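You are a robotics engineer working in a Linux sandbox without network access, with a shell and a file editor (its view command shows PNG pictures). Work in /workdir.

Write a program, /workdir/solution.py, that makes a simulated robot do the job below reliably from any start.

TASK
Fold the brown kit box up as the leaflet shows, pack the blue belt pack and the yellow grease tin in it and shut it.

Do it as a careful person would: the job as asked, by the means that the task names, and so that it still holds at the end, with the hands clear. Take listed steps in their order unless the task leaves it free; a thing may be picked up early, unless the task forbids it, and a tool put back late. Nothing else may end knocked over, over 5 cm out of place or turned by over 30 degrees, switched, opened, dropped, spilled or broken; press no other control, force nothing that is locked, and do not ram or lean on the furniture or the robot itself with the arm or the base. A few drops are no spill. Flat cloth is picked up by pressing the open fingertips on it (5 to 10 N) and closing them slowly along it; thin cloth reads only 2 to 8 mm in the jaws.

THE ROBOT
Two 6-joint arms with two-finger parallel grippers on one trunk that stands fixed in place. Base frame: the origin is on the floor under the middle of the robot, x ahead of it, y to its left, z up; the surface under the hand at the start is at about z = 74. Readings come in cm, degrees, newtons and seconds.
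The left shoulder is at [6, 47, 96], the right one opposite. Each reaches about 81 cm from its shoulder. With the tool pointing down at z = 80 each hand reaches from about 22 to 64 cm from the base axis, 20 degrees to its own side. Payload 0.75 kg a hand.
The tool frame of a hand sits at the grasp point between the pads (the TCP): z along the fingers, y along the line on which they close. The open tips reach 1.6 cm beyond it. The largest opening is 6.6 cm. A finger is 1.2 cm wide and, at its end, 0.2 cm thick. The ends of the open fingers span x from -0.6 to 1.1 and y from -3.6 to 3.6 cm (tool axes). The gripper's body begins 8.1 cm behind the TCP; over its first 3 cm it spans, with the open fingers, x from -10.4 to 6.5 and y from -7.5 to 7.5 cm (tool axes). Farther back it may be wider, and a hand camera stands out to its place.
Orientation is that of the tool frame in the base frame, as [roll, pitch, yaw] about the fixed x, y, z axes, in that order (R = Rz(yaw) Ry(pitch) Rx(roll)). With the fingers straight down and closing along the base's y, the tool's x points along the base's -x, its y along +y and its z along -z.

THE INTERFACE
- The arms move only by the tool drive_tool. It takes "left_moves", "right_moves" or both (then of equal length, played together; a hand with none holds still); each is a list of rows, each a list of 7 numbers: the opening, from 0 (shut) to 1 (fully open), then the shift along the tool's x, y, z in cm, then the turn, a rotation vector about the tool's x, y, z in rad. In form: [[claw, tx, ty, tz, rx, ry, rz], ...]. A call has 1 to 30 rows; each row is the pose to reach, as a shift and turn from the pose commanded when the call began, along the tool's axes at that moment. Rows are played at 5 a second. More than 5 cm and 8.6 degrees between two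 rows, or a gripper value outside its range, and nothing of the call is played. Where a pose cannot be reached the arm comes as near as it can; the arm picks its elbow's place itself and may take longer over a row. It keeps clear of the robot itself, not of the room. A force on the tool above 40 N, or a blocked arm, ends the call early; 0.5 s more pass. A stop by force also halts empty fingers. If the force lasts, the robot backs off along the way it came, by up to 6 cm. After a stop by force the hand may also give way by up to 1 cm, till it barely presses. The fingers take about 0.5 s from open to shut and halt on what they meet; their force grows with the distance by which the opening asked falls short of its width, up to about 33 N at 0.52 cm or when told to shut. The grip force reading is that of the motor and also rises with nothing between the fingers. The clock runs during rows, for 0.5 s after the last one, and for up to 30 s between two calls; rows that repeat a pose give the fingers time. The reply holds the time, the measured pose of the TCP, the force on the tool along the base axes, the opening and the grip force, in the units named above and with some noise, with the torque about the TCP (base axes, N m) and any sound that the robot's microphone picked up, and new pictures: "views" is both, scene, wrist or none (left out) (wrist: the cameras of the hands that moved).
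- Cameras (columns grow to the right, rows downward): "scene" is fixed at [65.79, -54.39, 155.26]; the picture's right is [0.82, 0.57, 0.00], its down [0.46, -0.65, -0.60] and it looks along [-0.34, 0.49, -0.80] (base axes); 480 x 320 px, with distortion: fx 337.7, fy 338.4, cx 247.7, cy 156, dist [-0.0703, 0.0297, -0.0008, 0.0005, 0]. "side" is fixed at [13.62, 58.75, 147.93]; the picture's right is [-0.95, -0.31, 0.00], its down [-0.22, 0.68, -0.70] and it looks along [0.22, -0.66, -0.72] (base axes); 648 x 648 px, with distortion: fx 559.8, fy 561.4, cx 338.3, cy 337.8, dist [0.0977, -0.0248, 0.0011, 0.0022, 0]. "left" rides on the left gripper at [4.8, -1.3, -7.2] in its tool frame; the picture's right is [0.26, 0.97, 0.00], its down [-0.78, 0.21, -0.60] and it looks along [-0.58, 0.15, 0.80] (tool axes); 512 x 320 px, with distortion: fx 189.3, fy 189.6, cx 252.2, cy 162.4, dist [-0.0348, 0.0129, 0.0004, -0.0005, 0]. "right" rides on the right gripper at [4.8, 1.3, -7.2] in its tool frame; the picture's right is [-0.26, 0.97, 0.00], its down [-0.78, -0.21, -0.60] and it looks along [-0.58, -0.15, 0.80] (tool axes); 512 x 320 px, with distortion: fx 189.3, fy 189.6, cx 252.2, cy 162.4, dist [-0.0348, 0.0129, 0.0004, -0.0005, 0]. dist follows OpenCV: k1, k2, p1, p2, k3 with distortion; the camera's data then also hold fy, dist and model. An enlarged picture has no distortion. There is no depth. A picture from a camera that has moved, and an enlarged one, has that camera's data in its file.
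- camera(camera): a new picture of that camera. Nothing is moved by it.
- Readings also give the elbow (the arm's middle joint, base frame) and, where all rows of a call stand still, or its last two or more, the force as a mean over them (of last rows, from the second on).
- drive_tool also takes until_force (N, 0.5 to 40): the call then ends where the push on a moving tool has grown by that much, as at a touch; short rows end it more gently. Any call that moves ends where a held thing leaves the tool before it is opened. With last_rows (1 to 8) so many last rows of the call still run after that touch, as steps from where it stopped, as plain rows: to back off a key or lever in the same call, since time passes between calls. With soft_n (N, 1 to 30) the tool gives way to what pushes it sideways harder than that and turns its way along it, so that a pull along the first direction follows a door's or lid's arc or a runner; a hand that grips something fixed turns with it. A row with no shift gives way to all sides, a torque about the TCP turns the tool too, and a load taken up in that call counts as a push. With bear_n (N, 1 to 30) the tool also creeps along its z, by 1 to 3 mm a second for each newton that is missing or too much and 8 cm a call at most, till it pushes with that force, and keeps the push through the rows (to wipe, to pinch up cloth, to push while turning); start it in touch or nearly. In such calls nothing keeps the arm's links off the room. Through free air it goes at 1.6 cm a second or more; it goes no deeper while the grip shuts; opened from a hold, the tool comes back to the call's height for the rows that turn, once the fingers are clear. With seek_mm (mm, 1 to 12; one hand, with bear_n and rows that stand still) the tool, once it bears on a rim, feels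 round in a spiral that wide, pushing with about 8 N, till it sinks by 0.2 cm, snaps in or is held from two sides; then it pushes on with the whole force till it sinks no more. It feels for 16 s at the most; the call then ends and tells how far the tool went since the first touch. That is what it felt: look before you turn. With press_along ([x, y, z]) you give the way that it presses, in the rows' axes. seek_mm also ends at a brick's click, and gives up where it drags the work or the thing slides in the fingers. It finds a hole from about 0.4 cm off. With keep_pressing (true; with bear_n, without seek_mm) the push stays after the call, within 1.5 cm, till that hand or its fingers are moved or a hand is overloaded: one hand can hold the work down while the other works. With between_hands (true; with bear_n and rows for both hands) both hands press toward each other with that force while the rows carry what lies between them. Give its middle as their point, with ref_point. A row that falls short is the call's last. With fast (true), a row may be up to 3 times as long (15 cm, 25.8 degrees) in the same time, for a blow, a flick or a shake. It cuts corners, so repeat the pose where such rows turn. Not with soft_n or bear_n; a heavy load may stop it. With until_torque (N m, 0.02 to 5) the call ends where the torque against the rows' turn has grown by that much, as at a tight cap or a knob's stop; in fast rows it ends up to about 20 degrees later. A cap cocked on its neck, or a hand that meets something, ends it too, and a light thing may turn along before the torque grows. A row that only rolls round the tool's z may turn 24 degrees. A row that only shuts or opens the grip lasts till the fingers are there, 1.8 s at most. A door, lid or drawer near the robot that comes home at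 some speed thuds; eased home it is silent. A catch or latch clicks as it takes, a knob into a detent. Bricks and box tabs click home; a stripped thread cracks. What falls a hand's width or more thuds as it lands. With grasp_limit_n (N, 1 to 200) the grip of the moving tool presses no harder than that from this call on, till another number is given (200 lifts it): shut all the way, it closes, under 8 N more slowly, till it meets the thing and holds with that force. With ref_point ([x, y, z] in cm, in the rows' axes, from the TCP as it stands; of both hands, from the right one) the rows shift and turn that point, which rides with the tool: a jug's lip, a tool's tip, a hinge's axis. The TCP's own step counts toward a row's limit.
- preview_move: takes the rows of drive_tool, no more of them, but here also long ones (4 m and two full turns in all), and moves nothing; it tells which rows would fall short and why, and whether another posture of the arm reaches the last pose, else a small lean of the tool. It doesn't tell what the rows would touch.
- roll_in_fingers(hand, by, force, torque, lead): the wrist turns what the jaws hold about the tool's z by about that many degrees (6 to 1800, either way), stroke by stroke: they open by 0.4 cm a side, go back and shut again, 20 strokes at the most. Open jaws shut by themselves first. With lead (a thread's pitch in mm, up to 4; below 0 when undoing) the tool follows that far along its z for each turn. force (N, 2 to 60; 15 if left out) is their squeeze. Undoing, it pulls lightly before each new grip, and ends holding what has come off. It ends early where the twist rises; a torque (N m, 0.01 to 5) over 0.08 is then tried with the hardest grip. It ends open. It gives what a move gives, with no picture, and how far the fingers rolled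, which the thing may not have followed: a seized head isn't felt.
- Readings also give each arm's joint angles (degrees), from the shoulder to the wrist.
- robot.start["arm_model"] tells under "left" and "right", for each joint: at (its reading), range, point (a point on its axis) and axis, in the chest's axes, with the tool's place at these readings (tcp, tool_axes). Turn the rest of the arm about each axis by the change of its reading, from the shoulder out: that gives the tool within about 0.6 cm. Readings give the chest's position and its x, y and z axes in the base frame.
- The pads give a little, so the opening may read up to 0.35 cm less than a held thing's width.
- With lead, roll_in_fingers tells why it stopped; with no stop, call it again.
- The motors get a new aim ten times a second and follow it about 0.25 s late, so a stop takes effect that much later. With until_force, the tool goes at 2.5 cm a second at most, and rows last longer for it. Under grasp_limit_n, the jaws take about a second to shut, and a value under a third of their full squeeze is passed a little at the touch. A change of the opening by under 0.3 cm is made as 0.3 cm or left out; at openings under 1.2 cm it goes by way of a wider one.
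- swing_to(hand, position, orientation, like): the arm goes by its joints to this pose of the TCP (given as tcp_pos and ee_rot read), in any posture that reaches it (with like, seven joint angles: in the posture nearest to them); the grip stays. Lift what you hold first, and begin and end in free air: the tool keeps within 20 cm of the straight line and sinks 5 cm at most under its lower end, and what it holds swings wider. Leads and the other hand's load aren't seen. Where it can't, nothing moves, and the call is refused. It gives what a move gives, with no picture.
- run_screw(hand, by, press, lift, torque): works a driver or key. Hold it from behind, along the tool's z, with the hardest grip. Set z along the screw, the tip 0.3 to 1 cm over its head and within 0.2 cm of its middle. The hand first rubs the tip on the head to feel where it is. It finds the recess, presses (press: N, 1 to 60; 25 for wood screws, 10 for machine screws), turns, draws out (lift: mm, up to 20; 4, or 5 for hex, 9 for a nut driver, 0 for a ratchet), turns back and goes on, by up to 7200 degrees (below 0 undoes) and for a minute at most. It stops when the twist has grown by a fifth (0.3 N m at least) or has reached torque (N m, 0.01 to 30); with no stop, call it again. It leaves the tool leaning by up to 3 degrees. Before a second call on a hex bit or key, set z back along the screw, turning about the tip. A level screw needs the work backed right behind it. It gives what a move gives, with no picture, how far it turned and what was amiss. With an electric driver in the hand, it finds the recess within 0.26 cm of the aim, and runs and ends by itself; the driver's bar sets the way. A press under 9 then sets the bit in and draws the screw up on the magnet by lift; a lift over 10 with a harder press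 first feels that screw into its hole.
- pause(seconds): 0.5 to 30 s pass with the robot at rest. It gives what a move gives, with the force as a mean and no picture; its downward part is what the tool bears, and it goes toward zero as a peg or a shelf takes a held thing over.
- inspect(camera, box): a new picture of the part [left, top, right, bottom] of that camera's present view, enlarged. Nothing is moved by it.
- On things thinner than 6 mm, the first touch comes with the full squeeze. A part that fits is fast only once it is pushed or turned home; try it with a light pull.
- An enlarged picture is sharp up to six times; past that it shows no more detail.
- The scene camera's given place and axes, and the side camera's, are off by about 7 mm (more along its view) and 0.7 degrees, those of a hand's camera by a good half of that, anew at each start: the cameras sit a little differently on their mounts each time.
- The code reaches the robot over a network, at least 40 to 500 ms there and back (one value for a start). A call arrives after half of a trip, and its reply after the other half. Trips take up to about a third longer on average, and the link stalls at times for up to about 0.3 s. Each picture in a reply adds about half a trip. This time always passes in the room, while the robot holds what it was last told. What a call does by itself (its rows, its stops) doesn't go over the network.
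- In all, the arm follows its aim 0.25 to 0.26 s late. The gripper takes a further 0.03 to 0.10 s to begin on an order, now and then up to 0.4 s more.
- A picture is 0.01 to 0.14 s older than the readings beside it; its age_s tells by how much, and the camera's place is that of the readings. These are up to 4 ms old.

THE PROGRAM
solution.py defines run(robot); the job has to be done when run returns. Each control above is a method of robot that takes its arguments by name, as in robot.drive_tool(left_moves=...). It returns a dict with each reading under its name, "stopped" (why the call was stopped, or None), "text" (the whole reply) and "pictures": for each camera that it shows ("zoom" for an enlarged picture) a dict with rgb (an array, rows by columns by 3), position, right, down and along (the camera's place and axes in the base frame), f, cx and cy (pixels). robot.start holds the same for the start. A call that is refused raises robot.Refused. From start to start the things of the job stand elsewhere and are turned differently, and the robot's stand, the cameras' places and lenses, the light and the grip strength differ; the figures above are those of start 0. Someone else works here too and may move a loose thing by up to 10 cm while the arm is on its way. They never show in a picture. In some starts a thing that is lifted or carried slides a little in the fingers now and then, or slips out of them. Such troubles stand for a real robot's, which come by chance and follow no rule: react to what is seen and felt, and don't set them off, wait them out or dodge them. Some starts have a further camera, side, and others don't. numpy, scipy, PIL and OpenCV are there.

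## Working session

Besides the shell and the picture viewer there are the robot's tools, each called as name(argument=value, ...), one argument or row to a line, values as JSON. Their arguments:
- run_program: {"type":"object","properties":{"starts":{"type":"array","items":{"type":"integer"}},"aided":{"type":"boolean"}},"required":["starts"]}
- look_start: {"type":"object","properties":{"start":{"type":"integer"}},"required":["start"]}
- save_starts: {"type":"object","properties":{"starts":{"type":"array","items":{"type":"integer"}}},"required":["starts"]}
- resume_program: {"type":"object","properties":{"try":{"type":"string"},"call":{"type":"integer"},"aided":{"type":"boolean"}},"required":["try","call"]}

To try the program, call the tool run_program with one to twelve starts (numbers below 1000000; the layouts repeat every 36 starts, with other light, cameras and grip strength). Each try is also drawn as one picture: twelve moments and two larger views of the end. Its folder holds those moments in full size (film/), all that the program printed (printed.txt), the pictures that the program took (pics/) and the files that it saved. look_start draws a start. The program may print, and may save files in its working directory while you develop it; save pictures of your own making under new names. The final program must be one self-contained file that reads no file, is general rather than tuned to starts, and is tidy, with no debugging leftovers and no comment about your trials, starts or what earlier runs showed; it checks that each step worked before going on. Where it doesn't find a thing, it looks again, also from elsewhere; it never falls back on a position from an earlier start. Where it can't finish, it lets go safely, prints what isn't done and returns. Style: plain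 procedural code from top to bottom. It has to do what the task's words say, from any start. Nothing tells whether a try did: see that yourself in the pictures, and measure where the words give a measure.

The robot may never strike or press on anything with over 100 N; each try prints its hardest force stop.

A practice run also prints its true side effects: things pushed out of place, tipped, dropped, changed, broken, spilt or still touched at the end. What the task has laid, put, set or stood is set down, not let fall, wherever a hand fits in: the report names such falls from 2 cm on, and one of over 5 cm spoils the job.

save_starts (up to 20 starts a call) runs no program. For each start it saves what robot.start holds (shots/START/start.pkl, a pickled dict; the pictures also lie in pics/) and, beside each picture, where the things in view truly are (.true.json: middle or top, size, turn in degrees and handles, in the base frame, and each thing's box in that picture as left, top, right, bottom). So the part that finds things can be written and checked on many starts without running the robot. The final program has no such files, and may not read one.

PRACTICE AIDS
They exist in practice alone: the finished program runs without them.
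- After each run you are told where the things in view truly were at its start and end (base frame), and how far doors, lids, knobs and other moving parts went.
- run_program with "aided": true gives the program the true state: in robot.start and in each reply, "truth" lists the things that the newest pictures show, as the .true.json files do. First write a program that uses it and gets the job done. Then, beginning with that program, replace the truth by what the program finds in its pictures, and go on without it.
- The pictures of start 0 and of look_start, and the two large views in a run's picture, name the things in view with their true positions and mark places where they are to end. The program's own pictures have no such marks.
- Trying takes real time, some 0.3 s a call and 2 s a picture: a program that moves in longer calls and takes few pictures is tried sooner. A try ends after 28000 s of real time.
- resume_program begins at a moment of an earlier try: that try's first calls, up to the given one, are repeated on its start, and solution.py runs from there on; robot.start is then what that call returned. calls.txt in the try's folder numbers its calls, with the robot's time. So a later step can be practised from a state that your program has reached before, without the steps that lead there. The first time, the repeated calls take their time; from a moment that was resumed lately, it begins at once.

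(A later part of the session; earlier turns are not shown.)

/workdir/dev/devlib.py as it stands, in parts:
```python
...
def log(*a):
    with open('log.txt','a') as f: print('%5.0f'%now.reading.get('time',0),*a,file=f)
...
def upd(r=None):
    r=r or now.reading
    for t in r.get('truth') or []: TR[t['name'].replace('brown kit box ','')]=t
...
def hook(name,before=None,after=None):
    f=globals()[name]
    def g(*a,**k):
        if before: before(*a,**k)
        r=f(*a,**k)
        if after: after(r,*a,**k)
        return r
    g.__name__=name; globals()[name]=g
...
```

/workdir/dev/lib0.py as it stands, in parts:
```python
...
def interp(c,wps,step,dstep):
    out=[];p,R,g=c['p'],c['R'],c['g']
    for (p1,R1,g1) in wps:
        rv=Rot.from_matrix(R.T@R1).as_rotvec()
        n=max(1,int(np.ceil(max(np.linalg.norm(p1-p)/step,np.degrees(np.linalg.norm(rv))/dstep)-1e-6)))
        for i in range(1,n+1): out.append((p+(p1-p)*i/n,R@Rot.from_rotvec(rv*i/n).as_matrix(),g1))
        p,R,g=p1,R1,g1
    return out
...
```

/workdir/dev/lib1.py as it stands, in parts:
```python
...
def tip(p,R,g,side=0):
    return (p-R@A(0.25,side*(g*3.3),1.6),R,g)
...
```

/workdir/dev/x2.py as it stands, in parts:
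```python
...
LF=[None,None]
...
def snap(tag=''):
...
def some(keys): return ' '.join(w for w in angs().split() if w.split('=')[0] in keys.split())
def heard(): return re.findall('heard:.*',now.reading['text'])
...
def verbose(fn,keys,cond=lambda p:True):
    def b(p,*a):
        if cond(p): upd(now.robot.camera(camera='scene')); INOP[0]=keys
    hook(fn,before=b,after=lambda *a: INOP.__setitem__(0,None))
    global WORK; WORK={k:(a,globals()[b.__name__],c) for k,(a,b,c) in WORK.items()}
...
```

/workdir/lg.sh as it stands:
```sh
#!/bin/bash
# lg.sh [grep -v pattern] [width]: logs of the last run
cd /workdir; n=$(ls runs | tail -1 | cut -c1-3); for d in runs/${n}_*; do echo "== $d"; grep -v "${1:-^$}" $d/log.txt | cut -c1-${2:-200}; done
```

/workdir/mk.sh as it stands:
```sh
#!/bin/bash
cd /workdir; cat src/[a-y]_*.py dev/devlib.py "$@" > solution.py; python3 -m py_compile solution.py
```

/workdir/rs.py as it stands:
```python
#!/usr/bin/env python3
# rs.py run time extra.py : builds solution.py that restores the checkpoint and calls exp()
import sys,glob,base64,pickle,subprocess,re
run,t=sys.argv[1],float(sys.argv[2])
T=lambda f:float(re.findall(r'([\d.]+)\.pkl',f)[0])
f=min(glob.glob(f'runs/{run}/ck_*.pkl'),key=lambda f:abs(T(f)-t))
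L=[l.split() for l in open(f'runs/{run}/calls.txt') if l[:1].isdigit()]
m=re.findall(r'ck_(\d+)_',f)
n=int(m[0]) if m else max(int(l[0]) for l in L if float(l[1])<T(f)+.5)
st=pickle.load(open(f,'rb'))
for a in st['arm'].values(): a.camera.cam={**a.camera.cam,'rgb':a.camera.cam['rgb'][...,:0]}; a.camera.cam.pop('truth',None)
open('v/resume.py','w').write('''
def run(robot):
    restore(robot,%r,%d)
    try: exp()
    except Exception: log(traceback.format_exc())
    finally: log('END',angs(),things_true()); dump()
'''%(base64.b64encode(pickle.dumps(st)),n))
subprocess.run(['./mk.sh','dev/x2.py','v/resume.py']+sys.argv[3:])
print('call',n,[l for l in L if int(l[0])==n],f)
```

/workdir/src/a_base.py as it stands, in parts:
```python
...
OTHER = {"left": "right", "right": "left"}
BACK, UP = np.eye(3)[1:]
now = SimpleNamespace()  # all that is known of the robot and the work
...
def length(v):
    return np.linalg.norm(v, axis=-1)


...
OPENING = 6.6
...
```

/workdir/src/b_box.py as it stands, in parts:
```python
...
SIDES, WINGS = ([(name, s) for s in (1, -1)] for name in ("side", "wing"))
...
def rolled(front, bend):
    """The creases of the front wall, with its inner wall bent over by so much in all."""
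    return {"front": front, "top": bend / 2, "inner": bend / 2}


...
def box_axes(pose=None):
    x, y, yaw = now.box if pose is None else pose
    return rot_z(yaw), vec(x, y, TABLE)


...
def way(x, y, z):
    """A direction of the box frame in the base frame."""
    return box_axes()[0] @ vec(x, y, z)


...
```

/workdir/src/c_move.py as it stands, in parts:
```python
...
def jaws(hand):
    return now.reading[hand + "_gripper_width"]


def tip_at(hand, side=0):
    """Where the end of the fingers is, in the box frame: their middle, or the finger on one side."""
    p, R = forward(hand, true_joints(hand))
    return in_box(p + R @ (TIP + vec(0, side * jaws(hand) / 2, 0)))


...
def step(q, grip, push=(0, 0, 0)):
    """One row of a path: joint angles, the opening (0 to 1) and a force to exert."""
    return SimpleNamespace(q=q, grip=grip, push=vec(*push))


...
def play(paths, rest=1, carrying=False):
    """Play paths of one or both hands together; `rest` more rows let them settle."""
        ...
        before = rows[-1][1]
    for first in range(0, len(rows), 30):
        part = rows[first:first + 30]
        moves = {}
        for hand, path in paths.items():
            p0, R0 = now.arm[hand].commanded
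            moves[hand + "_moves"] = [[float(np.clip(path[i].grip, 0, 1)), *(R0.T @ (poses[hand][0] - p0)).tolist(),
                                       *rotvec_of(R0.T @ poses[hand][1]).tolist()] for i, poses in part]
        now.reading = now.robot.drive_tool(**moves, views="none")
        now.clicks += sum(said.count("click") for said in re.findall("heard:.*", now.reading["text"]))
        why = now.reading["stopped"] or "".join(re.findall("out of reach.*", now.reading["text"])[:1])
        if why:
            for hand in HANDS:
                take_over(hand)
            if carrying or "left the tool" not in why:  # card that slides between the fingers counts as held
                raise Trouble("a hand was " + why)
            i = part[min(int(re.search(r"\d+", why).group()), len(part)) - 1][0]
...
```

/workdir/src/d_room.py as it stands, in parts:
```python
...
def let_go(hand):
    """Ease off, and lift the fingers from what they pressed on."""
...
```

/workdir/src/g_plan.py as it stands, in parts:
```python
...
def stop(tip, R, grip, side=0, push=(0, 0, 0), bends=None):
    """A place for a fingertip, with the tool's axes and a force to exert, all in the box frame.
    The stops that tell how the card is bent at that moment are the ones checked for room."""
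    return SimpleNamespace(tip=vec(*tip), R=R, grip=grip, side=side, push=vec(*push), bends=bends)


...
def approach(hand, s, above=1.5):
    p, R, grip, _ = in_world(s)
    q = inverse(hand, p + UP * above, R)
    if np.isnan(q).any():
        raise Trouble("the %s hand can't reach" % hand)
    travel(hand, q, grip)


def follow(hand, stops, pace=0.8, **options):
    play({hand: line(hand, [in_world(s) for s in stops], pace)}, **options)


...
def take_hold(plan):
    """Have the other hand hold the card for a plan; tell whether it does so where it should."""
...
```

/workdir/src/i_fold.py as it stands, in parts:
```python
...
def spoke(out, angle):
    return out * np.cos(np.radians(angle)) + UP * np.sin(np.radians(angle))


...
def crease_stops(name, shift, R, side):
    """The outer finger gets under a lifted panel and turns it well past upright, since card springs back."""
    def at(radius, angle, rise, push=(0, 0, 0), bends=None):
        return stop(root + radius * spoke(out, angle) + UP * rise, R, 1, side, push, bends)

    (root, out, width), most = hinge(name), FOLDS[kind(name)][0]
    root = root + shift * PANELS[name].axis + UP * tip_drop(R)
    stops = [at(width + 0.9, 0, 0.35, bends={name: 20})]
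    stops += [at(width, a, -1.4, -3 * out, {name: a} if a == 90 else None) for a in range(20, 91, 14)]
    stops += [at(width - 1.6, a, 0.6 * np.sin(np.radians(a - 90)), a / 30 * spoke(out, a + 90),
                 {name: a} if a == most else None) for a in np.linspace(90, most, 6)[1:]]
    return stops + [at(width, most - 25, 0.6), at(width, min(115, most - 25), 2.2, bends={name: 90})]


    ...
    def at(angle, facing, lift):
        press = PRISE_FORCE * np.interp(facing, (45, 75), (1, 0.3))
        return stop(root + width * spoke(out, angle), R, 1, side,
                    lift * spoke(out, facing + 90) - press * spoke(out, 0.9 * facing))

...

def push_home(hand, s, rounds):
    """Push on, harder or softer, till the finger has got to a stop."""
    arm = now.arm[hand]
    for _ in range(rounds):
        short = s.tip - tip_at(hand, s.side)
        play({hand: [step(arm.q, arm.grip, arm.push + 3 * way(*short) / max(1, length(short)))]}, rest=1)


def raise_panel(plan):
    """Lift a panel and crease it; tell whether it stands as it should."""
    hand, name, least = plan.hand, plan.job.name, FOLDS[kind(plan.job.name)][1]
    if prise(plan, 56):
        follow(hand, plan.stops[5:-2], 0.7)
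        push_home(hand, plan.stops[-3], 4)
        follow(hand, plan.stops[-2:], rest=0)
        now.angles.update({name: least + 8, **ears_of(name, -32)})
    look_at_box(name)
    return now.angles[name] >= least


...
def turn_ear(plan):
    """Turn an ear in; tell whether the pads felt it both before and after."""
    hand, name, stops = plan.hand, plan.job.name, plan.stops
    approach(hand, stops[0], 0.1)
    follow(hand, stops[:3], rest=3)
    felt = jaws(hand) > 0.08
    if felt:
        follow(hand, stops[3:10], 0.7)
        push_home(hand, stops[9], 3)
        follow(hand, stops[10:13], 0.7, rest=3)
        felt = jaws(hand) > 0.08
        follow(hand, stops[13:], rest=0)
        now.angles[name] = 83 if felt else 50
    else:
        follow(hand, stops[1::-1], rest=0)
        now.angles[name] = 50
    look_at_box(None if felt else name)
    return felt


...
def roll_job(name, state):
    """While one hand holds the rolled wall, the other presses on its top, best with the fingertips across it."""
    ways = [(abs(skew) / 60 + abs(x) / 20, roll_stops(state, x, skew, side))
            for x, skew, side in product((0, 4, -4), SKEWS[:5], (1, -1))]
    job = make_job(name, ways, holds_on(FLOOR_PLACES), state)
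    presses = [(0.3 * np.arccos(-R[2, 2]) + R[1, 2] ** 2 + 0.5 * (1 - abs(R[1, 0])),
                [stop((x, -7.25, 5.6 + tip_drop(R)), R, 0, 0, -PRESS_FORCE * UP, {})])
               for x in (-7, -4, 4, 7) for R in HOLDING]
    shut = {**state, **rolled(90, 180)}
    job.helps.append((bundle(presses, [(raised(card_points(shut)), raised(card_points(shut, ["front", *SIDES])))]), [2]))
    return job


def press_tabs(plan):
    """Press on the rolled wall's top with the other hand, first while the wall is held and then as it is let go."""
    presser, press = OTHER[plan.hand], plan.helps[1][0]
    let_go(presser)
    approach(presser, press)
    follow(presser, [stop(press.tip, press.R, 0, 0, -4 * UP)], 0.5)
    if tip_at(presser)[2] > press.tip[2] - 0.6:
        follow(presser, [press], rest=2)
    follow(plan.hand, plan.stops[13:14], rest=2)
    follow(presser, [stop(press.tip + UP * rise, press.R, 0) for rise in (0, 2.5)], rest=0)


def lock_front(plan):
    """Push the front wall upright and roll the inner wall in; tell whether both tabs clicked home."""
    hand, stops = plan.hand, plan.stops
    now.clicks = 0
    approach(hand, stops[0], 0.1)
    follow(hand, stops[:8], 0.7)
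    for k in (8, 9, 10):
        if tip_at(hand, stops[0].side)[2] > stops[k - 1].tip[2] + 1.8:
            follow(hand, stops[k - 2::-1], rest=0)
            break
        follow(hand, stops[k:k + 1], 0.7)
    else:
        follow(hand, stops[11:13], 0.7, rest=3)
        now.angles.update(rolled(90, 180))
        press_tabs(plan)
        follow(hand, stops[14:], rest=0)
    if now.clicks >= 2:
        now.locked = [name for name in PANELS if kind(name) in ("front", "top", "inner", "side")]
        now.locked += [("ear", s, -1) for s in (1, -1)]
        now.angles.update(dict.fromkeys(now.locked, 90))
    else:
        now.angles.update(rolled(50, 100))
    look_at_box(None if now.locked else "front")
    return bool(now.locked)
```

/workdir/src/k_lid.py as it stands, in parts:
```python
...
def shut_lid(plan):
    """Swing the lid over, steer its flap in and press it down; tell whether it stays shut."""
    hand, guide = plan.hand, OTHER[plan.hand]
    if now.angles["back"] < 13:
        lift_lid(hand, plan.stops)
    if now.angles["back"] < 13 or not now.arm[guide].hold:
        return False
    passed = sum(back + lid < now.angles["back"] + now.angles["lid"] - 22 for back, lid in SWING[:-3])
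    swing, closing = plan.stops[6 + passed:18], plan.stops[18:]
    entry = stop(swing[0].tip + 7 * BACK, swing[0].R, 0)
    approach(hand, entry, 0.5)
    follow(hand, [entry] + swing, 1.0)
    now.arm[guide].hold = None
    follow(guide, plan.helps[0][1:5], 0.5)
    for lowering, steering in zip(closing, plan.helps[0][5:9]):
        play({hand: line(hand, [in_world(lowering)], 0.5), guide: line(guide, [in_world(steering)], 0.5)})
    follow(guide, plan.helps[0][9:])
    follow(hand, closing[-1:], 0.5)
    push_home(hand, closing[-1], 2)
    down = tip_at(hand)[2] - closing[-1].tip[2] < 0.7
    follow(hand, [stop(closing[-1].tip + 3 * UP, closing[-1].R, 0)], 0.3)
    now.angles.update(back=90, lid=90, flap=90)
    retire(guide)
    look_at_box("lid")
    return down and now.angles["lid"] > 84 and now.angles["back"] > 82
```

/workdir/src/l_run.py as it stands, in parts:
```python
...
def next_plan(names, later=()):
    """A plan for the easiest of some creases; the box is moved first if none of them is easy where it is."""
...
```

resume_program(
  try="058_start25",
  call=55,
  aided=true,
)

```text
start 25: the program ran to its end; ended at 158 s after 37 calls; force stops 0; side effects: kit box is still touched; picture: runs/059_start25/film.png
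truly, at the start (base frame, cm): brown kit box middle [39.1, 0.1, 74.1], turned 5.0 degrees; blue belt pack middle [40.2, -23.3, 75.0], turned -13.0 degrees; brown kit box inside top [39.1, 0.2, 74.3], turned 5.0 degrees; yellow grease tin middle [42.7, -32.7, 75.0], turned 32.0 degrees; brown kit box back wall middle [38.2, 10.3, 74.1], turned to -0.0 degrees (shut 90.0, open 0.0); brown kit box left side middle [27.4, -1.0, 74.1], turned to 0.0 degrees (shut 90.0, open 0.0); brown kit box left back ear middle [26.4, 9.2, 74.1], turned to 0.0 degrees (shut 90.0, open 0.0); brown kit box front wall middle [40.1, -10.2, 74.1], turned to -0.0 degrees (shut 90.0, open 0.0); brown kit box lid middle [37.3, 20.1, 74.1], turned to 0.0 degrees (shut 90.0, open 0.0); brown kit box right side middle [50.9, 1.2, 74.1], turned to 0.0 degrees (shut 90.0, open 0.0); brown kit box right back ear middle [49.9, 11.4, 74.1], turned to 0.0 degrees (shut 90.0, open 0.0); brown kit box left front ear middle [28.3, -11.2, 74.1], turned to -0.0 degrees (shut 90.0, open 0.0); brown kit box left lid wing middle [26.5, 19.4, 74.1], turned to 0.0 degrees (shut 90.0, open 0.0); brown kit box wall top middle [40.4, -13.2, 74.1], turned to -0.0 degrees (shut 90.0, open 0.0); brown kit box inner wall middle [40.6, -16.1, 74.1], turned to -0.0 degrees (shut 90.0, open 0.0); brown kit box right lid wing middle [47.9, 21.4, 74.1], turned to 0.0 degrees (shut 90.0, open 0.0)
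truly, at the end (base frame, cm): brown kit box middle [39.0, 0.5, 74.1], turned 7.0 degrees; blue belt pack middle [40.2, -23.3, 75.0], turned -13.0 degrees; brown kit box inside top [39.0, 0.7, 74.3], turned 7.0 degrees; yellow grease tin middle [42.7, -32.7, 75.0], turned 32.0 degrees; brown kit box left side middle [27.3, -0.9, 74.1], turned to 0.1 degrees (shut 90.0, open 0.0); brown kit box left front ear middle [28.5, -11.1, 74.2], turned to 0.0 degrees (shut 90.0, open 0.0); brown kit box front wall middle [40.2, -9.7, 74.2], turned to 0.0 degrees (shut 90.0, open 0.0); brown kit box wall top middle [40.6, -12.7, 74.2], turned to -0.0 degrees (shut 90.0, open 0.0); brown kit box left back ear middle [26.0, 9.2, 74.2], turned to 0.1 degrees (shut 90.0, open 0.0); brown kit box back wall middle [37.7, 10.8, 74.1], turned to 0.1 degrees (shut 90.0, open 0.0); brown kit box inner wall middle [41.0, -15.6, 74.2], turned to -0.0 degrees (shut 90.0, open 0.0); brown kit box right side middle [48.3, 1.7, 76.8], turned to 85.1 degrees (shut 90.0, open 0.0); brown kit box right front ear middle [50.4, -8.3, 76.7], turned to -17.9 degrees (shut 90.0, open 0.0); brown kit box left lid wing middle [25.8, 19.5, 74.2], turned to 0.0 degrees (shut 90.0, open 0.0); brown kit box right back ear middle [47.9, 11.8, 76.7], turned to -17.8 degrees (shut 90.0, open 0.0); brown kit box lid middle [36.5, 20.5, 74.2], turned to -0.1 degrees (shut 90.0, open 0.0)
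truly, parts that move: brown kit box back wall turns from 90 (shut) to 0 (open) degrees: -0 at the start, -0 to 0.1 on the way, 0.1 at the end; brown kit box left side turns from 90 (shut) to 0 (open) degrees: 0 at the start, 0 to 0.1 on the way, 0.1 at the end; brown kit box left back ear turns from 90 (shut) to 0 (open) degrees: 0 at the start, 0 to 0.1 on the way, 0.1 at the end; brown kit box front wall turns from 90 (shut) to 0 (open) degrees: -0 at the start, -0 to -0 on the way, 0 at the end; brown kit box lid turns from 90 (shut) to 0 (open) degrees: 0 at the start, -0.1 to 0 on the way, -0.1 at the end; brown kit box right side turns from 90 (shut) to 0 (open) degrees: 0 at the start, 0 to 149.2 on the way, 85.1 at the end; brown kit box right back ear turns from 90 (shut) to 0 (open) degrees: 0 at the start, -35.6 to 0 on the way, -17.8 at the end; brown kit box left front ear turns from 90 (shut) to 0 (open) degrees: -0 at the start, -0 to -0 on the way, 0 at the end
```

```bash
cd /workdir && ./lg.sh '^$' 150
```

```text
== runs/059_start25
  107 PLAN s+ left 2.3 [15.3   0.    0.79] [-0.08 -0.72 -0.69] 1 hold [-6.   -2.    0.49] [ 0.22  0.13 -0.97] cpu 1
  134   prise 51
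  136      l [15.4   0.    0.85] off [-0.11 -0.11  0.08] w 6.6 RS=22
  137      l [14.18  0.    0.93] off [-0.67 -0.28 -0.21] w 6.6 RS=23
  138      l [13.59  0.    2.09] off [-0.59 -0.19 -0.31] w 6.6 RS=35
  139      l [12.73  0.    3.07] off [-0.47 -0.17 -0.39] w 6.6 RS=48
  140      l [11.66  0.    3.82] off [-0.21 -0.07 -0.5 ] w 6.6 RS=59
  141      l [10.44  0.    4.29] off [-0.17  0.02 -0.4 ] w 6.6 RS=73
  142      l [9.15 0.   4.45] off [ 0.15  0.25 -0.26] w 6.6 RS=86
  143      l [8.12 0.   4.27] off [ 0.17  0.25 -0.07] w 6.6 RS=102
  144      l [7.16 0.   3.99] off [-0.01  0.28 -0.13] w 6.6 RS=120
  145      l [6.36 0.   3.45] off [ 0.1   0.25 -0.02] w 6.6 RS=133
  146      l [5.78 0.   2.68] off [0.51 0.22 0.49] w 6.6 RS=137 RF=-4 RB=-4
  148      l [5.46 0.   1.74] off [1.02 0.11 1.02] w 6.6 RS=140 RF=-10 RB=-10
  148     home off [0.9  0.12 0.9 ] [-3.1  -0.23 -7.69] RS=142 RF=-16 RB=-16
  150     home off [0.82 0.1  0.8 ] [-5.21 -0.52 -9.8 ] RS=145 RF=-21 RB=-21
  150     home off [0.72 0.13 0.67] [ -7.35  -0.79 -11.89] RS=147 RF=-28 RB=-28
  152     home off [0.64 0.13 0.55] [ -9.51  -1.19 -13.91] RS=149 RF=-36 RB=-36
  153      l [4.77 0.   4.17] off [0.19 0.11 0.25] w 6.6 RS=119 RF=-18 RB=-18
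  155      l [6.89 0.   7.55] off [-0.07  0.03 -0.05] w 6.6 RS=85 RF=-18 RB=-18
  158 DONE s+ | true RS=85 RF=-18 RB=-18 | mine RS=88 RF=-19 RB=-20 | [39.52  1.07  7.58] ([39.0, 0.5], 7.0, 0)
  158 END RS=85 RF=-18 RB=-18 [([40.2, -23.3, 75.0], -13.0, 0), ([42.7, -32.7, 75.0], 32.0, 0)]
```

```bash
cd /workdir && grep -A7 "^146\." runs/059_start25/texts.txt | cut -c1-150 | sed 's/drive_tool//; s/{[^}]*}//'; echo; grep -A5 "^241\.\|^240\.\|^242\." runs/058_start25/texts.txt | cut -c1-150 | sed 's/drive_tool//; s/{[^}]*}//'
```

```text
146.4    ([38.5, 45.5, 0.0, 86.1, 72.8, 38.5, -97.5], [4.6, -0.4, 8.3]) ([60.8, 42.1, 0.0, 87.9, -11.2, 38.6, -117.6]
147.6    ([38.5, 46.1, 0.0, 86.4, 75.2, 37.9, -100.1], [4.8, -1.3, 11.3]) ([60.8, 42.1, 0.0, 87.9, -11.3, 38.6, -117.
148.5    ([38.6, 46.2, 0.0, 86.4, 75.0, 37.7, -100.2], [5.7, -0.5, 13.1]) ([60.8, 42.1, 0.0, 87.9, -11.3, 38.6, -117.
149.5    ([38.7, 46.2, 0.0, 86.5, 74.8, 37.7, -100.1], [4.2, 2.2, 13.9]) ([60.8, 42.1, 0.0, 87.9, -11.3, 38.6, -117.6
150.5    ([38.7, 46.4, 0.0, 86.4, 74.8, 37.8, -100.1], [9.5, -0.8, 15.4]) ([60.8, 42.1, 0.0, 87.9, -11.3, 38.6, -117.
151.5    ([38.8, 46.4, 0.0, 86.6, 75.1, 37.8, -100.6], [9.7, -0.5, 14.9]) ([60.8, 42.1, 0.0, 87.9, -11.3, 38.6, -117.
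153.0    ([39.7, 42.7, 0.0, 88.5, 71.9, 38.3, -95.7], [5.2, -3.8, -3.9]) ([60.8, 42.1, 0.0, 87.9, -11.3, 38.6, -117.6
154.6    ([38.2, 41.2, 0.0, 83.9, 64.5, 42.0, -87.4], [-0.4, 0.4, -3.5]) ([60.8, 42.1, 0.0, 87.9, -11.3, 38.6, -117.6

241.0    ([53.1, 43.5, 0.0, 78.0, 6.4, 42.9, -52.2], [-11.1, 14.3, 21.3]) ([36.9, 50.6, 0.0, 82.6, 67.6, 31.9, -9.8]
242.0    ([53.0, 44.3, 0.0, 77.7, 6.0, 42.1, -52.2], [-6.7, 7.5, 15.5]) ([36.9, 50.6, 0.0, 82.6, 67.6, 31.9, -9.8], [
242.9    ([53.0, 44.4, 0.0, 77.6, 6.0, 42.1, -52.2], [-6.7, 8.0, 14.7]) ([36.9, 50.6, 0.0, 82.6, 67.6, 31.9, -9.8], [
243.9    ([53.0, 44.4, 0.0, 77.5, 6.0, 42.1, -52.1], [-4.2, 4.4, 14.0]) ([36.9, 50.6, 0.0, 82.6, 67.6, 31.9, -9.8], [
244.9    ([53.0, 44.5, 0.0, 77.6, 6.0, 42.1, -52.1], [-3.9, 3.8, 16.3]) ([36.9, 50.6, 0.0, 82.6, 67.6, 31.9, -9.8], [
247.3    ([54.2, 36.8, 0.0, 80.2, 4.8, 46.3, -49.7], [5.3, -6.7, -2.7]) ([36.9, 50.6, 0.0, 82.6, 67.6, 31.9, -9.8], [
250.5    ([37.5, 16.0, 0.0, 98.5, 8.0, 78.0, -38.9], [4.5, -4.8, -0.7]) ([36.9, 50.5, 0.0, 82.6, 67.7, 31.9, -9.8], 
253.1    ([37.5, 16.0, 0.0, 98.5, 8.0, 78.1, -38.9], [4.7, -3.6, -1.5]) ([36.9, 50.9, 0.0, 81.6, 65.3, 32.7, -7.4], [
```

```bash
cd /workdir && python3 - <<'E'
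def sub(f,a,b,n=1):
    s=open(f).read(); assert s.count(a)>=1,(f,a); open(f,'w').write(s.replace(a,b) if n==0 else s.replace(a,b,n))
sub('src/i_fold.py','''    stops += [at(width - 1.6, a, 0.6 * np.sin(np.radians(a - 90)), a / 30 * spoke(out, a + 90),
''','''    stops += [at(width - np.interp(a, (105, 135), (1.6, 0.8)), a, 0.6 * np.sin(np.radians(a - 90)), a / 30 * spoke(out, a + 90),
''')
sub('src/i_fold.py','''def push_home(hand, s, rounds):
    """Push on, harder or softer, till the finger has got to a stop."""
    arm = now.arm[hand]
    for _ in range(rounds):
        short = s.tip - tip_at(hand, s.side)
        play({hand: [step(arm.q, arm.grip, arm.push + 3 * way(*short) / max(1, length(short)))]}, rest=1)
''','''def push_home(hand, s, most, near=0.3):
    """Push harder, up to some force, till the finger has got near a stop; tell whether it has."""
    arm = now.arm[hand]
    for _ in range(8):
        short = s.tip - tip_at(hand, s.side)
        if length(short) < near or length(arm.push) > most:
            break
        play({hand: [step(arm.q, arm.grip, arm.push + 4 * way(*short) / max(1, length(short)))]}, rest=1)
    return length(s.tip - tip_at(hand, s.side)) < near
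''')
sub('src/i_fold.py','push_home(hand, plan.stops[-3], 4)','push_home(hand, plan.stops[-3], 22 if name in SIDES else 9)')
sub('src/i_fold.py','push_home(hand, stops[9], 3)','push_home(hand, stops[9], 6)')
sub('src/k_lid.py','push_home(hand, closing[-1], 2)','push_home(hand, closing[-1], 6)')
E
cat > dev/y4.py <<'E'
verbose('lock_front','LS RS LF RF FW WT IW')
_ph=push_home
def push_home(hand,s,most,near=.3):
    r=_ph(hand,s,most,near); log('    home off',tip_at(hand,s.side)-s.tip,now.arm[hand].push@box_axes()[0],some(INOP[0] or '')); return r
def exp():
    plan=next_plan(['front']); take_hold(plan); upd(now.robot.camera(camera='scene')); INOP[0]='LS RS LF RF FW WT IW'
    hand,stops=plan.hand,plan.stops
    approach(hand, stops[0], 0.1)
    follow(hand, stops[:8], 0.7); snap('a')
    for k in (7,8,9,10):
        if k>7: follow(hand,stops[k:k+1])
        push_home(hand,stops[k],14,.8)
    snap('b')
    follow(hand, stops[11:13], 0.7, rest=3)
    now.angles.update(rolled(90, 180))
    press_tabs(plan)
    follow(hand, stops[14:], rest=0)
E
./rs.py 058_start3 559 dev/y4.py
```

```text
call 215 [['215', '559.4', 's', 'camera']] runs/058_start3/ck_559.1.pkl
```

resume_program(
  try="058_start3",
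  call=215,
  aided=true,
)

```text
start 3: the program ran to its end; ended at 666 s after 53 calls; force stops 0; side effects: kit box front is still touched; kit box inner is still touched; picture: runs/060_start3/film.png
truly, at the start (base frame, cm): brown kit box middle [39.1, 1.7, 74.1], turned 22.0 degrees; blue belt pack middle [39.9, -28.1, 75.0], turned -62.0 degrees; brown kit box inside top [39.0, 1.9, 74.3], turned 22.0 degrees; yellow grease tin middle [59.2, -22.9, 75.0], turned 170.0 degrees; brown kit box left back ear middle [24.3, 6.8, 74.1], turned to 0.0 degrees (shut 90.0, open 0.0); brown kit box back wall middle [35.2, 11.3, 74.1], turned to -0.0 degrees (shut 90.0, open 0.0); brown kit box left side middle [28.1, -2.7, 74.1], turned to 0.0 degrees (shut 90.0, open 0.0); brown kit box inner wall middle [45.2, -13.3, 74.1], turned to -0.0 degrees (shut 90.0, open 0.0); brown kit box left front ear middle [32.0, -12.2, 74.1], turned to -0.0 degrees (shut 90.0, open 0.0); brown kit box left lid wing middle [21.4, 16.6, 74.1], turned to 0.0 degrees (shut 90.0, open 0.0); brown kit box wall top middle [44.1, -10.6, 74.1], turned to -0.0 degrees (shut 90.0, open 0.0); brown kit box lid middle [31.5, 20.4, 74.1], turned to -0.0 degrees (shut 90.0, open 0.0); brown kit box front wall middle [43.0, -7.8, 74.1], turned to -0.0 degrees (shut 90.0, open 0.0); brown kit box right back ear middle [46.1, 15.7, 74.1], turned to 0.0 degrees (shut 90.0, open 0.0); brown kit box right side middle [50.0, 6.2, 74.1], turned to -0.0 degrees (shut 90.0, open 0.0); brown kit box right lid wing middle [41.3, 24.7, 74.1], turned to 0.0 degrees (shut 90.0, open 0.0)
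truly, at the end (base frame, cm): brown kit box middle [43.0, -1.7, 78.8], turned -10.0 degrees; blue belt pack middle [39.9, -28.1, 75.0], turned -62.0 degrees; brown kit box inside top [43.0, -1.5, 78.9], turned -10.0 degrees; yellow grease tin middle [59.2, -22.9, 75.0], turned 170.0 degrees; brown kit box inner wall middle [40.8, -7.5, 82.1], turned to 106.5 degrees (shut 90.0, open 0.0); brown kit box front wall middle [40.7, -9.0, 81.6], turned to 88.9 degrees (shut 90.0, open 0.0); brown kit box wall top middle [39.9, -8.5, 84.3], turned to 54.2 degrees (shut 90.0, open 0.0); brown kit box left front ear middle [34.9, -7.6, 79.7], turned to 89.5 degrees (shut 90.0, open 0.0); brown kit box right front ear middle [46.7, -9.7, 83.7], turned to 89.5 degrees (shut 90.0, open 0.0); brown kit box left side middle [33.6, 0.1, 78.4], turned to 88.4 degrees (shut 90.0, open 0.0); brown kit box right side middle [50.8, -2.9, 84.2], turned to 88.0 degrees (shut 90.0, open 0.0); brown kit box left back ear middle [37.7, 7.1, 79.1], turned to 84.2 degrees (shut 90.0, open 0.0); brown kit box right back ear middle [49.7, 5.6, 83.0], turned to 73.0 degrees (shut 90.0, open 0.0); brown kit box back wall middle [44.9, 8.5, 78.4], turned to 1.1 degrees (shut 90.0, open 0.0); brown kit box lid middle [46.7, 18.1, 78.3], turned to 1.0 degrees (shut 90.0, open 0.0); brown kit box left lid wing middle [36.7, 20.2, 74.9], turned to 0.5 degrees (shut 90.0, open 0.0)
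truly, parts that move: brown kit box left back ear turns from 90 (shut) to 0 (open) degrees: 0 at the start, -76.7 to 149.4 on the way, 84.2 at the end; brown kit box back wall turns from 90 (shut) to 0 (open) degrees: -0 at the start, -0.3 to 1.1 on the way, 1.1 at the end; brown kit box left side turns from 90 (shut) to 0 (open) degrees: 0 at the start, 0 to 160.5 on the way, 88.4 at the end; brown kit box inner wall turns from 90 (shut) to 0 (open) degrees: -0 at the start, -0.6 to 126 on the way, 106.5 at the end; brown kit box left front ear turns from 90 (shut) to 0 (open) degrees: -0 at the start, -76.8 to 150.8 on the way, 89.5 at the end; brown kit box left lid wing turns from 90 (shut) to 0 (open) degrees: 0 at the start, 0 to 0.5 on the way, 0.5 at the end; brown kit box wall top turns from 90 (shut) to 0 (open) degrees: -0 at the start, -0 to 69.7 on the way, 54.2 at the end; brown kit box lid turns from 90 (shut) to 0 (open) degrees: -0 at the start, -0.4 to 1 on the way, 1 at the end
```

```bash
cd /workdir && ./lg.sh '^$' 150; ls runs/060*/snap*
```

```text
== runs/060_start3
  559 SLIDE [37.06 -0.52 -9.48] -> [ 42.   0. -12.]
  599 drag [ 42.   0. -12.] got [ 41.91   0.02 -11.78] ([42.0, -0.3], -12.0, 0) [array([-6., 25.]), array([ 0. , -5.5])]
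  599 PLAN front right 1.6 [  0.   -15.     6.46] [-0.21  0.4  -0.89] 1 hold [0.   5.5  0.48] [ 0.14 -0.48 -0.87] cpu 7
  620      r [  0.   -15.     6.46] off [ 0.1  -0.16 -0.12] w 6.0 LS=88 RS=78 LF=86 RF=84 FW=37 WT=6 IW=35
  621      r [  0.   -13.2    6.49] off [-0.15 -0.    0.06] w 6.0 LS=88 RS=78 LF=86 RF=84 FW=38 WT=7 IW=37
  623      r [  0.   -11.04   7.87] off [-0.14  0.04 -0.15] w 6.0 LS=88 RS=78 LF=86 RF=84 FW=53 WT=7 IW=38
  625      r [ 0.   -8.57  8.53] off [-0.04 -0.18 -0.2 ] w 6.0 LS=88 RS=78 LF=87 RF=84 FW=66 WT=8 IW=42
  626      r [ 0.   -6.02  8.41] off [-0.01 -0.26 -0.25] w 6.0 LS=88 RS=78 LF=89 RF=87 FW=80 WT=9 IW=50
  628      r [ 0.   -5.36  7.42] off [-0.03 -0.14 -0.16] w 6.0 LS=88 RS=78 LF=89 RF=87 FW=81 WT=12 IW=66
  629      r [ 0.   -4.87  6.27] off [-0.03 -0.06 -0.  ] w 6.0 LS=88 RS=78 LF=89 RF=88 FW=84 WT=14 IW=81
  631      r [ 0.   -4.49  4.73] off [-0.01  0.35  1.  ] w 5.7 LS=87 RS=80 LF=110 RF=100 FW=91 WT=15 IW=82
  633     home off [0.02 0.33 0.71] [ 0.05 -2.58 -6.5 ] LS=87 RS=82 LF=110 RF=99 FW=91 WT=15 IW=88
  634      r [ 0.   -4.77  3.37] off [0.03 0.23 0.48] w 4.4 LS=87 RS=84 LF=90 RF=90 FW=90 WT=18 IW=114
  634     home off [0.03 0.23 0.48] [-0.   -2.16 -2.08] LS=87 RS=84 LF=90 RF=90 FW=90 WT=18 IW=114
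  636      r [ 0.   -5.38  2.52] off [-0.02  0.62  1.07] w 3.3 LS=87 RS=84 LF=90 RF=90 FW=90 WT=21 IW=116
  637     home off [-0.03  0.5   0.62] [ 0.06 -4.65 -4.87] LS=87 RS=85 LF=90 RF=90 FW=90 WT=26 IW=118
  638      r [ 0.   -5.2   0.97] off [-0.07  0.65  0.8 ] w 3.0 LS=87 RS=86 LF=90 RF=90 FW=90 WT=30 IW=121
  643     home off [ 0.01 -0.22 -0.18] [ 0.27 -2.53 -5.08] LS=87 RS=87 LF=90 RF=90 FW=90 WT=26 IW=125
  646      r [ 0.   -6.3   0.87] off [ 0.13 -0.28 -0.32] w 1.9 LS=87 RS=87 LF=90 RF=90 FW=90 WT=40 IW=126
  647      r [ 0.   -6.95  0.87] off [ 0.13 -0.07 -0.33] w 0.9 LS=88 RS=88 LF=90 RF=90 FW=90 WT=57 IW=122
  656      l [-7.   -7.25  5.75] off [ 0.22 -0.27  0.23] w 0.0 LS=88 RS=88 LF=90 RF=90 FW=90 WT=60 IW=120
  658      l [-7.   -7.25  5.75] off [ 0.24 -0.27  0.17] w 0.0 LS=88 RS=88 LF=90 RF=90 FW=90 WT=61 IW=118
  660      r [ 0.   -6.3   0.97] off [ 0.22 -0.27 -0.3 ] w 2.2 LS=88 RS=88 LF=90 RF=90 FW=90 WT=70 IW=104
  662      l [-7.   -7.25  5.75] off [ 0.3  -0.31  0.19] w 0.0 LS=88 RS=88 LF=90 RF=90 FW=90 WT=68 IW=102
  663      l [-7.   -7.25  8.25] off [ 0.1  -0.05 -0.07] w 0.0 LS=88 RS=88 LF=90 RF=90 FW=89 WT=60 IW=104
  666      r [ 0.   -6.3   7.17] off [ 0.34 -0.18 -0.36] w 2.2 LS=88 RS=88 LF=90 RF=90 FW=89 WT=54 IW=106
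  666 END LS=88 RS=88 LF=90 RF=90 LB=84 RB=73 FW=89 WT=54 IW=106 BW=1 LID=1 [([39.9, -28.1, 75.0], -62.0, 0), ([59.2, -22.9, 75.0], 170.0, 0)]
runs/060_start3/snap_0631a_scene.png
runs/060_start3/snap_0631a_side.png
runs/060_start3/snap_0643b_scene.png
runs/060_start3/snap_0643b_side.png
```

```bash
cd /workdir && python3 - <<'E'
s=open('src/i_fold.py').read()
i=s.index('def press_tabs(plan):'); j=s.index('    if now.clicks >= 2:')
s=s[:i]+'''def press_tabs(plan):
    """Press on the rolled wall's top with the other hand, and try the jaws at several widths till the tabs
    find their slots. The press stays on till the first hand has left."""
    hand, presser, press = plan.hand, OTHER[plan.hand], plan.helps[1][0]
    let_go(presser)
    approach(presser, press)
    follow(presser, [stop(press.tip, press.R, 0, 0, -4 * UP)], 0.5)
    if tip_at(presser)[2] > press.tip[2] - 0.6:
        follow(presser, [press], rest=2)
        for width in (1.05, 1.4, 0.95, 1.5, 1.15, 1.6, 0.85, 1.25, 0.75, 1.1):
            play({hand: [step(now.arm[hand].q, width / OPENING)]}, rest=3)
            if now.clicks >= 2:
                break
    follow(hand, plan.stops[13:], rest=0)
    follow(presser, [stop(press.tip + UP * rise, press.R, 0) for rise in (0, 2.5)], rest=0)


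def lock_front(plan):
    """Push the front wall upright and roll the inner wall in; tell whether both tabs clicked home."""
    hand, stops = plan.hand, plan.stops
    now.clicks = 0
    approach(hand, stops[0], 0.1)
    follow(hand, stops[:7], 0.7)
    for k in (7, 8, 9, 10):
        follow(hand, stops[k:k + 1], 0.7)
        push_home(hand, stops[k], 14, 0.8)
        if tip_at(hand, stops[k].side)[2] > stops[k].tip[2] + 2.2:
            follow(hand, stops[k - 1::-1], rest=0)
            break
    else:
        follow(hand, stops[11:13], 0.7, rest=3)
        now.angles.update(rolled(90, 180))
        press_tabs(plan)
'''+s[j:]
s=s.replace('''["front", *SIDES])))]), [2]))''','''["front", *SIDES])))]), [2, 3]))''')
open('src/i_fold.py','w').write(s)
E
cat > dev/y4.py <<'E'
_pl=play
def play(paths,*a,**k):
    _pl(paths,*a,**k)
    if WATCH and len(paths)==1:
        h=list(paths)[0]; log('     ',h[0],tip_at(h),'w %.2f'%jaws(h),some('FW WT IW'),*heard())
WATCH=[]
hook('press_tabs',before=lambda p:(upd(now.robot.camera(camera='scene')),WATCH.append(1)),after=lambda *a:WATCH.clear())
def exp():
    plan=next_plan(['front']); log(plan.helps[1][0].tip,plan.helps[1][0].R[:,2],plan.helps[1][0].R[:,0]); take_hold(plan) and lock_front(plan)
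E
./rs.py 060_start3 599 dev/y4.py
```

```text
call 229 [['229', '599.2', 's', 'camera']] runs/060_start3/ck_229_599.pkl
```

resume_program(
  try="060_start3",
  call=229,
  aided=true,
)

```text
start 3: the program ran to its end; ended at 686 s after 40 calls; force stops 0; side effects: none; picture: runs/061_start3/film.png
truly, at the start (base frame, cm): brown kit box middle [39.1, 1.7, 74.1], turned 22.0 degrees; blue belt pack middle [39.9, -28.1, 75.0], turned -62.0 degrees; brown kit box inside top [39.0, 1.9, 74.3], turned 22.0 degrees; yellow grease tin middle [59.2, -22.9, 75.0], turned 170.0 degrees; brown kit box left back ear middle [24.3, 6.8, 74.1], turned to 0.0 degrees (shut 90.0, open 0.0); brown kit box back wall middle [35.2, 11.3, 74.1], turned to -0.0 degrees (shut 90.0, open 0.0); brown kit box left side middle [28.1, -2.7, 74.1], turned to 0.0 degrees (shut 90.0, open 0.0); brown kit box inner wall middle [45.2, -13.3, 74.1], turned to -0.0 degrees (shut 90.0, open 0.0); brown kit box left front ear middle [32.0, -12.2, 74.1], turned to -0.0 degrees (shut 90.0, open 0.0); brown kit box left lid wing middle [21.4, 16.6, 74.1], turned to 0.0 degrees (shut 90.0, open 0.0); brown kit box wall top middle [44.1, -10.6, 74.1], turned to -0.0 degrees (shut 90.0, open 0.0); brown kit box lid middle [31.5, 20.4, 74.1], turned to -0.0 degrees (shut 90.0, open 0.0); brown kit box front wall middle [43.0, -7.8, 74.1], turned to -0.0 degrees (shut 90.0, open 0.0); brown kit box right back ear middle [46.1, 15.7, 74.1], turned to 0.0 degrees (shut 90.0, open 0.0); brown kit box right side middle [50.0, 6.2, 74.1], turned to -0.0 degrees (shut 90.0, open 0.0); brown kit box right lid wing middle [41.3, 24.7, 74.1], turned to 0.0 degrees (shut 90.0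, open 0.0)
truly, at the end (base frame, cm): brown kit box middle [42.5, -0.6, 74.1], turned -13.0 degrees; blue belt pack middle [39.9, -28.1, 75.0], turned -62.0 degrees; brown kit box inside top [42.5, -0.4, 74.3], turned -13.0 degrees; yellow grease tin middle [59.2, -22.9, 75.0], turned 170.0 degrees; brown kit box right front ear middle [47.0, -9.4, 77.0], turned to 84.9 degrees (shut 90.0, open 0.0); brown kit box inner wall middle [40.5, -8.7, 79.8], turned to 71.0 degrees (shut 90.0, open 0.0); brown kit box left lid wing middle [36.8, 21.8, 74.2], turned to 0.4 degrees (shut 90.0, open 0.0); brown kit box wall top middle [39.9, -11.2, 78.7], turned to 40.0 degrees (shut 90.0, open 0.0); brown kit box right side middle [51.6, -2.7, 76.8], turned to 85.6 degrees (shut 90.0, open 0.0); brown kit box front wall middle [40.3, -9.6, 76.2], turned to 51.9 degrees (shut 90.0, open 0.0); brown kit box lid middle [47.1, 19.0, 74.2], turned to -0.0 degrees (shut 90.0, open 0.0); brown kit box lid flap middle [49.3, 28.1, 74.2], turned to 0.2 degrees (shut 90.0, open 0.0); brown kit box left back ear middle [38.2, 8.3, 76.8], turned to 84.3 degrees (shut 90.0, open 0.0); brown kit box right back ear middle [50.7, 5.9, 77.0], turned to 73.1 degrees (shut 90.0, open 0.0); brown kit box left front ear middle [34.7, -6.4, 76.8], turned to 87.5 degrees (shut 90.0, open 0.0); brown kit box back wall middle [44.9, 9.5, 74.2], turned to 0.0 degrees (shut 90.0, open 0.0)
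truly, parts that move: brown kit box left back ear turns from 90 (shut) to 0 (open) degrees: 0 at the start, 0 to 84.6 on the way, 84.3 at the end; brown kit box back wall turns from 90 (shut) to 0 (open) degrees: -0 at the start, -0.2 to 0.2 on the way, 0 at the end; brown kit box left side turns from 90 (shut) to 0 (open) degrees: 0 at the start, 0 to 90.2 on the way, 90.2 at the end; brown kit box inner wall turns from 90 (shut) to 0 (open) degrees: -0 at the start, -0 to 123.4 on the way, 71 at the end; brown kit box left front ear turns from 90 (shut) to 0 (open) degrees: -0 at the start, -0 to 111.2 on the way, 87.5 at the end; brown kit box left lid wing turns from 90 (shut) to 0 (open) degrees: 0 at the start, 0 to 0.4 on the way, 0.4 at the end; brown kit box wall top turns from 90 (shut) to 0 (open) degrees: -0 at the start, -0 to 69.3 on the way, 40 at the end; brown kit box lid turns from 90 (shut) to 0 (open) degrees: -0 at the start, -0.2 to -0 on the way, -0 at the end
```

```bash
cd /workdir && ./lg.sh '^$' 150
```

```text
== runs/061_start3
  599 [-7.   -7.25  5.75] [ 0.68 -0.07 -0.73] [ 0.03  1.   -0.07]
  599 PLAN front right 1.6 [  0.   -15.     6.46] [-0.21  0.4  -0.89] 1 hold [0.   5.5  0.48] [ 0.14 -0.48 -0.87] cpu 1
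  640       l [0.15 6.04 1.84] w 0.00 FW=90 WT=59 IW=120
  646       l [-7.03 -7.29  7.26] w 0.00 FW=90 WT=60 IW=120
  648       l [-6.85 -7.56  6.  ] w 0.00 FW=90 WT=60 IW=120
  650       l [-6.84 -7.54  5.91] w 0.00 FW=90 WT=61 IW=119
  652       r [ 0.02 -7.37  1.13] w 1.06 FW=90 WT=69 IW=109
  654       r [ 0.04 -7.38  1.15] w 1.37 FW=90 WT=69 IW=109
  656       r [ 0.02 -7.4   1.18] w 1.03 FW=90 WT=69 IW=109
  658       r [ 0.03 -7.43  1.17] w 1.54 FW=90 WT=69 IW=109
  659       r [ 0.07 -7.4   1.19] w 1.15 FW=90 WT=69 IW=109
  661       r [ 0.   -7.49  1.23] w 1.63 FW=90 WT=69 IW=109
  662       r [ 0.01 -7.47  1.24] w 1.03 FW=90 WT=69 IW=109
  664       r [ 0.05 -7.46  1.25] w 1.32 FW=90 WT=69 IW=109
  666       r [ 0.06 -7.46  1.26] w 1.01 FW=90 WT=69 IW=109
  668       r [ 0.07 -7.44  1.25] w 1.10 FW=90 WT=69 IW=109
  670       r [ 0.13 -7.45  7.15] w 2.21 FW=90 WT=69 IW=109
  673       l [-6.9  -7.59  8.45] w 0.00 FW=52 WT=40 IW=71
  678   read_box failed 1 left front share 0.98 250 [60.   50.   50.    4.14]
  686 FAILED front | true LS=90 RS=86 LF=88 RF=85 LB=84 RB=73 FW=52 WT=40 IW=71 | mine LS=86 RS=86 LF=83 RF=82 LB=96 RB=82 FW=49 WT=54 IW=55 | [ 42.22
  686 END LS=90 RS=86 LF=88 RF=85 LB=84 RB=73 FW=52 WT=40 IW=71 [([39.9, -28.1, 75.0], -62.0, 0), ([59.2, -22.9, 75.0], 170.0, 0)]
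```

```bash
cd /workdir && grep "^6[45][0-9]\." runs/061_start3/texts.txt | tail -7| head -4 | cut -c1-150 | sed 's/drive_tool//; s/{[^}]*}//'; sed -i 's/\[stop((x, -7.25, 5.6 + tip_drop(R))/[stop((x, -6.95, 5.7 + tip_drop(R))/' src/i_fold.py && ./rs.py 060_start3 599 dev/y4.py
```

```text
648.0    ([73.3, 46.1, 0.0, 77.8, -51.2, 42.8, 10.4], [-3.2, 4.8, 7.4]) ([42.2, 52.7, 0.0, 62.8, 15.8, 71.8, 46.8], [
650.2    ([73.4, 46.4, 0.0, 77.8, -51.7, 43.0, 10.5], [-1.1, 1.5, 23.5]) ([42.2, 52.7, 0.0, 62.9, 15.7, 71.8, 46.8], 
652.4    ([73.4, 46.5, 0.0, 77.8, -51.8, 43.1, 10.5], [-0.7, -1.5, 23.5]) ([42.2, 52.7, 0.0, 62.9, 15.9, 71.7, 46.6],
654.0    ([73.4, 46.5, 0.0, 77.8, -51.9, 43.1, 10.5], [0.2, -0.7, 22.4]) ([42.2, 52.6, 0.0, 62.9, 15.8, 71.7, 46.6], 
call 229 [['229', '599.2', 's', 'camera']] runs/060_start3/ck_229_599.pkl
```

resume_program(
  try="060_start3",
  call=229,
  aided=true,
)

```text
start 3: the program ran to its end; ended at 679 s after 38 calls; force stops 0; side effects: none; picture: runs/062_start3/film.png
truly, at the start (base frame, cm): brown kit box middle [39.1, 1.7, 74.1], turned 22.0 degrees; blue belt pack middle [39.9, -28.1, 75.0], turned -62.0 degrees; brown kit box inside top [39.0, 1.9, 74.3], turned 22.0 degrees; yellow grease tin middle [59.2, -22.9, 75.0], turned 170.0 degrees; brown kit box left back ear middle [24.3, 6.8, 74.1], turned to 0.0 degrees (shut 90.0, open 0.0); brown kit box back wall middle [35.2, 11.3, 74.1], turned to -0.0 degrees (shut 90.0, open 0.0); brown kit box left side middle [28.1, -2.7, 74.1], turned to 0.0 degrees (shut 90.0, open 0.0); brown kit box inner wall middle [45.2, -13.3, 74.1], turned to -0.0 degrees (shut 90.0, open 0.0); brown kit box left front ear middle [32.0, -12.2, 74.1], turned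 to -0.0 degrees (shut 90.0, open 0.0); brown kit box left lid wing middle [21.4, 16.6, 74.1], turned to 0.0 degrees (shut 90.0, open 0.0); brown kit box wall top middle [44.1, -10.6, 74.1], turned to -0.0 degrees (shut 90.0, open 0.0); brown kit box lid middle [31.5, 20.4, 74.1], turned to -0.0 degrees (shut 90.0, open 0.0); brown kit box front wall middle [43.0, -7.8, 74.1], turned to -0.0 degrees (shut 90.0, open 0.0); brown kit box right back ear middle [46.1, 15.7, 74.1], turned to 0.0 degrees (shut 90.0, open 0.0); brown kit box right side middle [50.0, 6.2, 74.1], turned to -0.0 degrees (shut 90.0, open 0.0); brown kit box right lid wing middle [41.3, 24.7, 74.1], turned to 0.0 degrees (shut 90.0, open 0.0)
truly, at the end (base frame, cm): brown kit box middle [42.4, -0.8, 74.1], turned -13.0 degrees; blue belt pack middle [39.9, -28.1, 75.0], turned -62.0 degrees; brown kit box inside top [42.5, -0.6, 74.3], turned -13.0 degrees; yellow grease tin middle [59.2, -22.9, 75.0], turned 170.0 degrees; brown kit box left front ear middle [34.7, -6.5, 76.9], turned to 89.6 degrees (shut 90.0, open 0.0); brown kit box wall top middle [40.8, -7.9, 79.5], turned to 82.1 degrees (shut 90.0, open 0.0); brown kit box left side middle [33.5, 1.3, 76.8], turned to 88.9 degrees (shut 90.0, open 0.0); brown kit box inner wall middle [40.9, -7.6, 76.9], turned to 97.0 degrees (shut 90.0, open 0.0); brown kit box front wall middle [40.7, -8.3, 76.8], turned to 89.5 degrees (shut 90.0, open 0.0); brown kit box right front ear middle [46.9, -9.3, 76.9], turned to 89.6 degrees (shut 90.0, open 0.0); brown kit box left back ear middle [38.0, 8.1, 76.9], turned to 84.3 degrees (shut 90.0, open 0.0); brown kit box right side middle [51.4, -2.8, 76.8], turned to 88.9 degrees (shut 90.0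, open 0.0); brown kit box back wall middle [44.7, 9.3, 74.1], turned to 0.0 degrees (shut 90.0, open 0.0); brown kit box right back ear middle [50.5, 5.8, 76.9], turned to 73.1 degrees (shut 90.0, open 0.0); brown kit box left lid wing middle [36.5, 21.6, 74.2], turned to 0.4 degrees (shut 90.0, open 0.0); brown kit box lid middle [46.9, 18.9, 74.1], turned to -0.0 degrees (shut 90.0, open 0.0)
truly, parts that move: brown kit box left back ear turns from 90 (shut) to 0 (open) degrees: 0 at the start, 0 to 84.4 on the way, 84.3 at the end; brown kit box back wall turns from 90 (shut) to 0 (open) degrees: -0 at the start, -0.1 to 0.2 on the way, 0 at the end; brown kit box left side turns from 90 (shut) to 0 (open) degrees: 0 at the start, 0 to 88.9 on the way, 88.9 at the end; brown kit box inner wall turns from 90 (shut) to 0 (open) degrees: -0 at the start, -0 to 123.2 on the way, 97 at the end; brown kit box left front ear turns from 90 (shut) to 0 (open) degrees: -0 at the start, -0 to 114.3 on the way, 89.6 at the end; brown kit box left lid wing turns from 90 (shut) to 0 (open) degrees: 0 at the start, 0 to 0.4 on the way, 0.4 at the end; brown kit box wall top turns from 90 (shut) to 0 (open) degrees: -0 at the start, -0 to 82.1 on the way, 82.1 at the end; brown kit box lid turns from 90 (shut) to 0 (open) degrees: -0 at the start, -0.2 to -0 on the way, -0 at the end
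```

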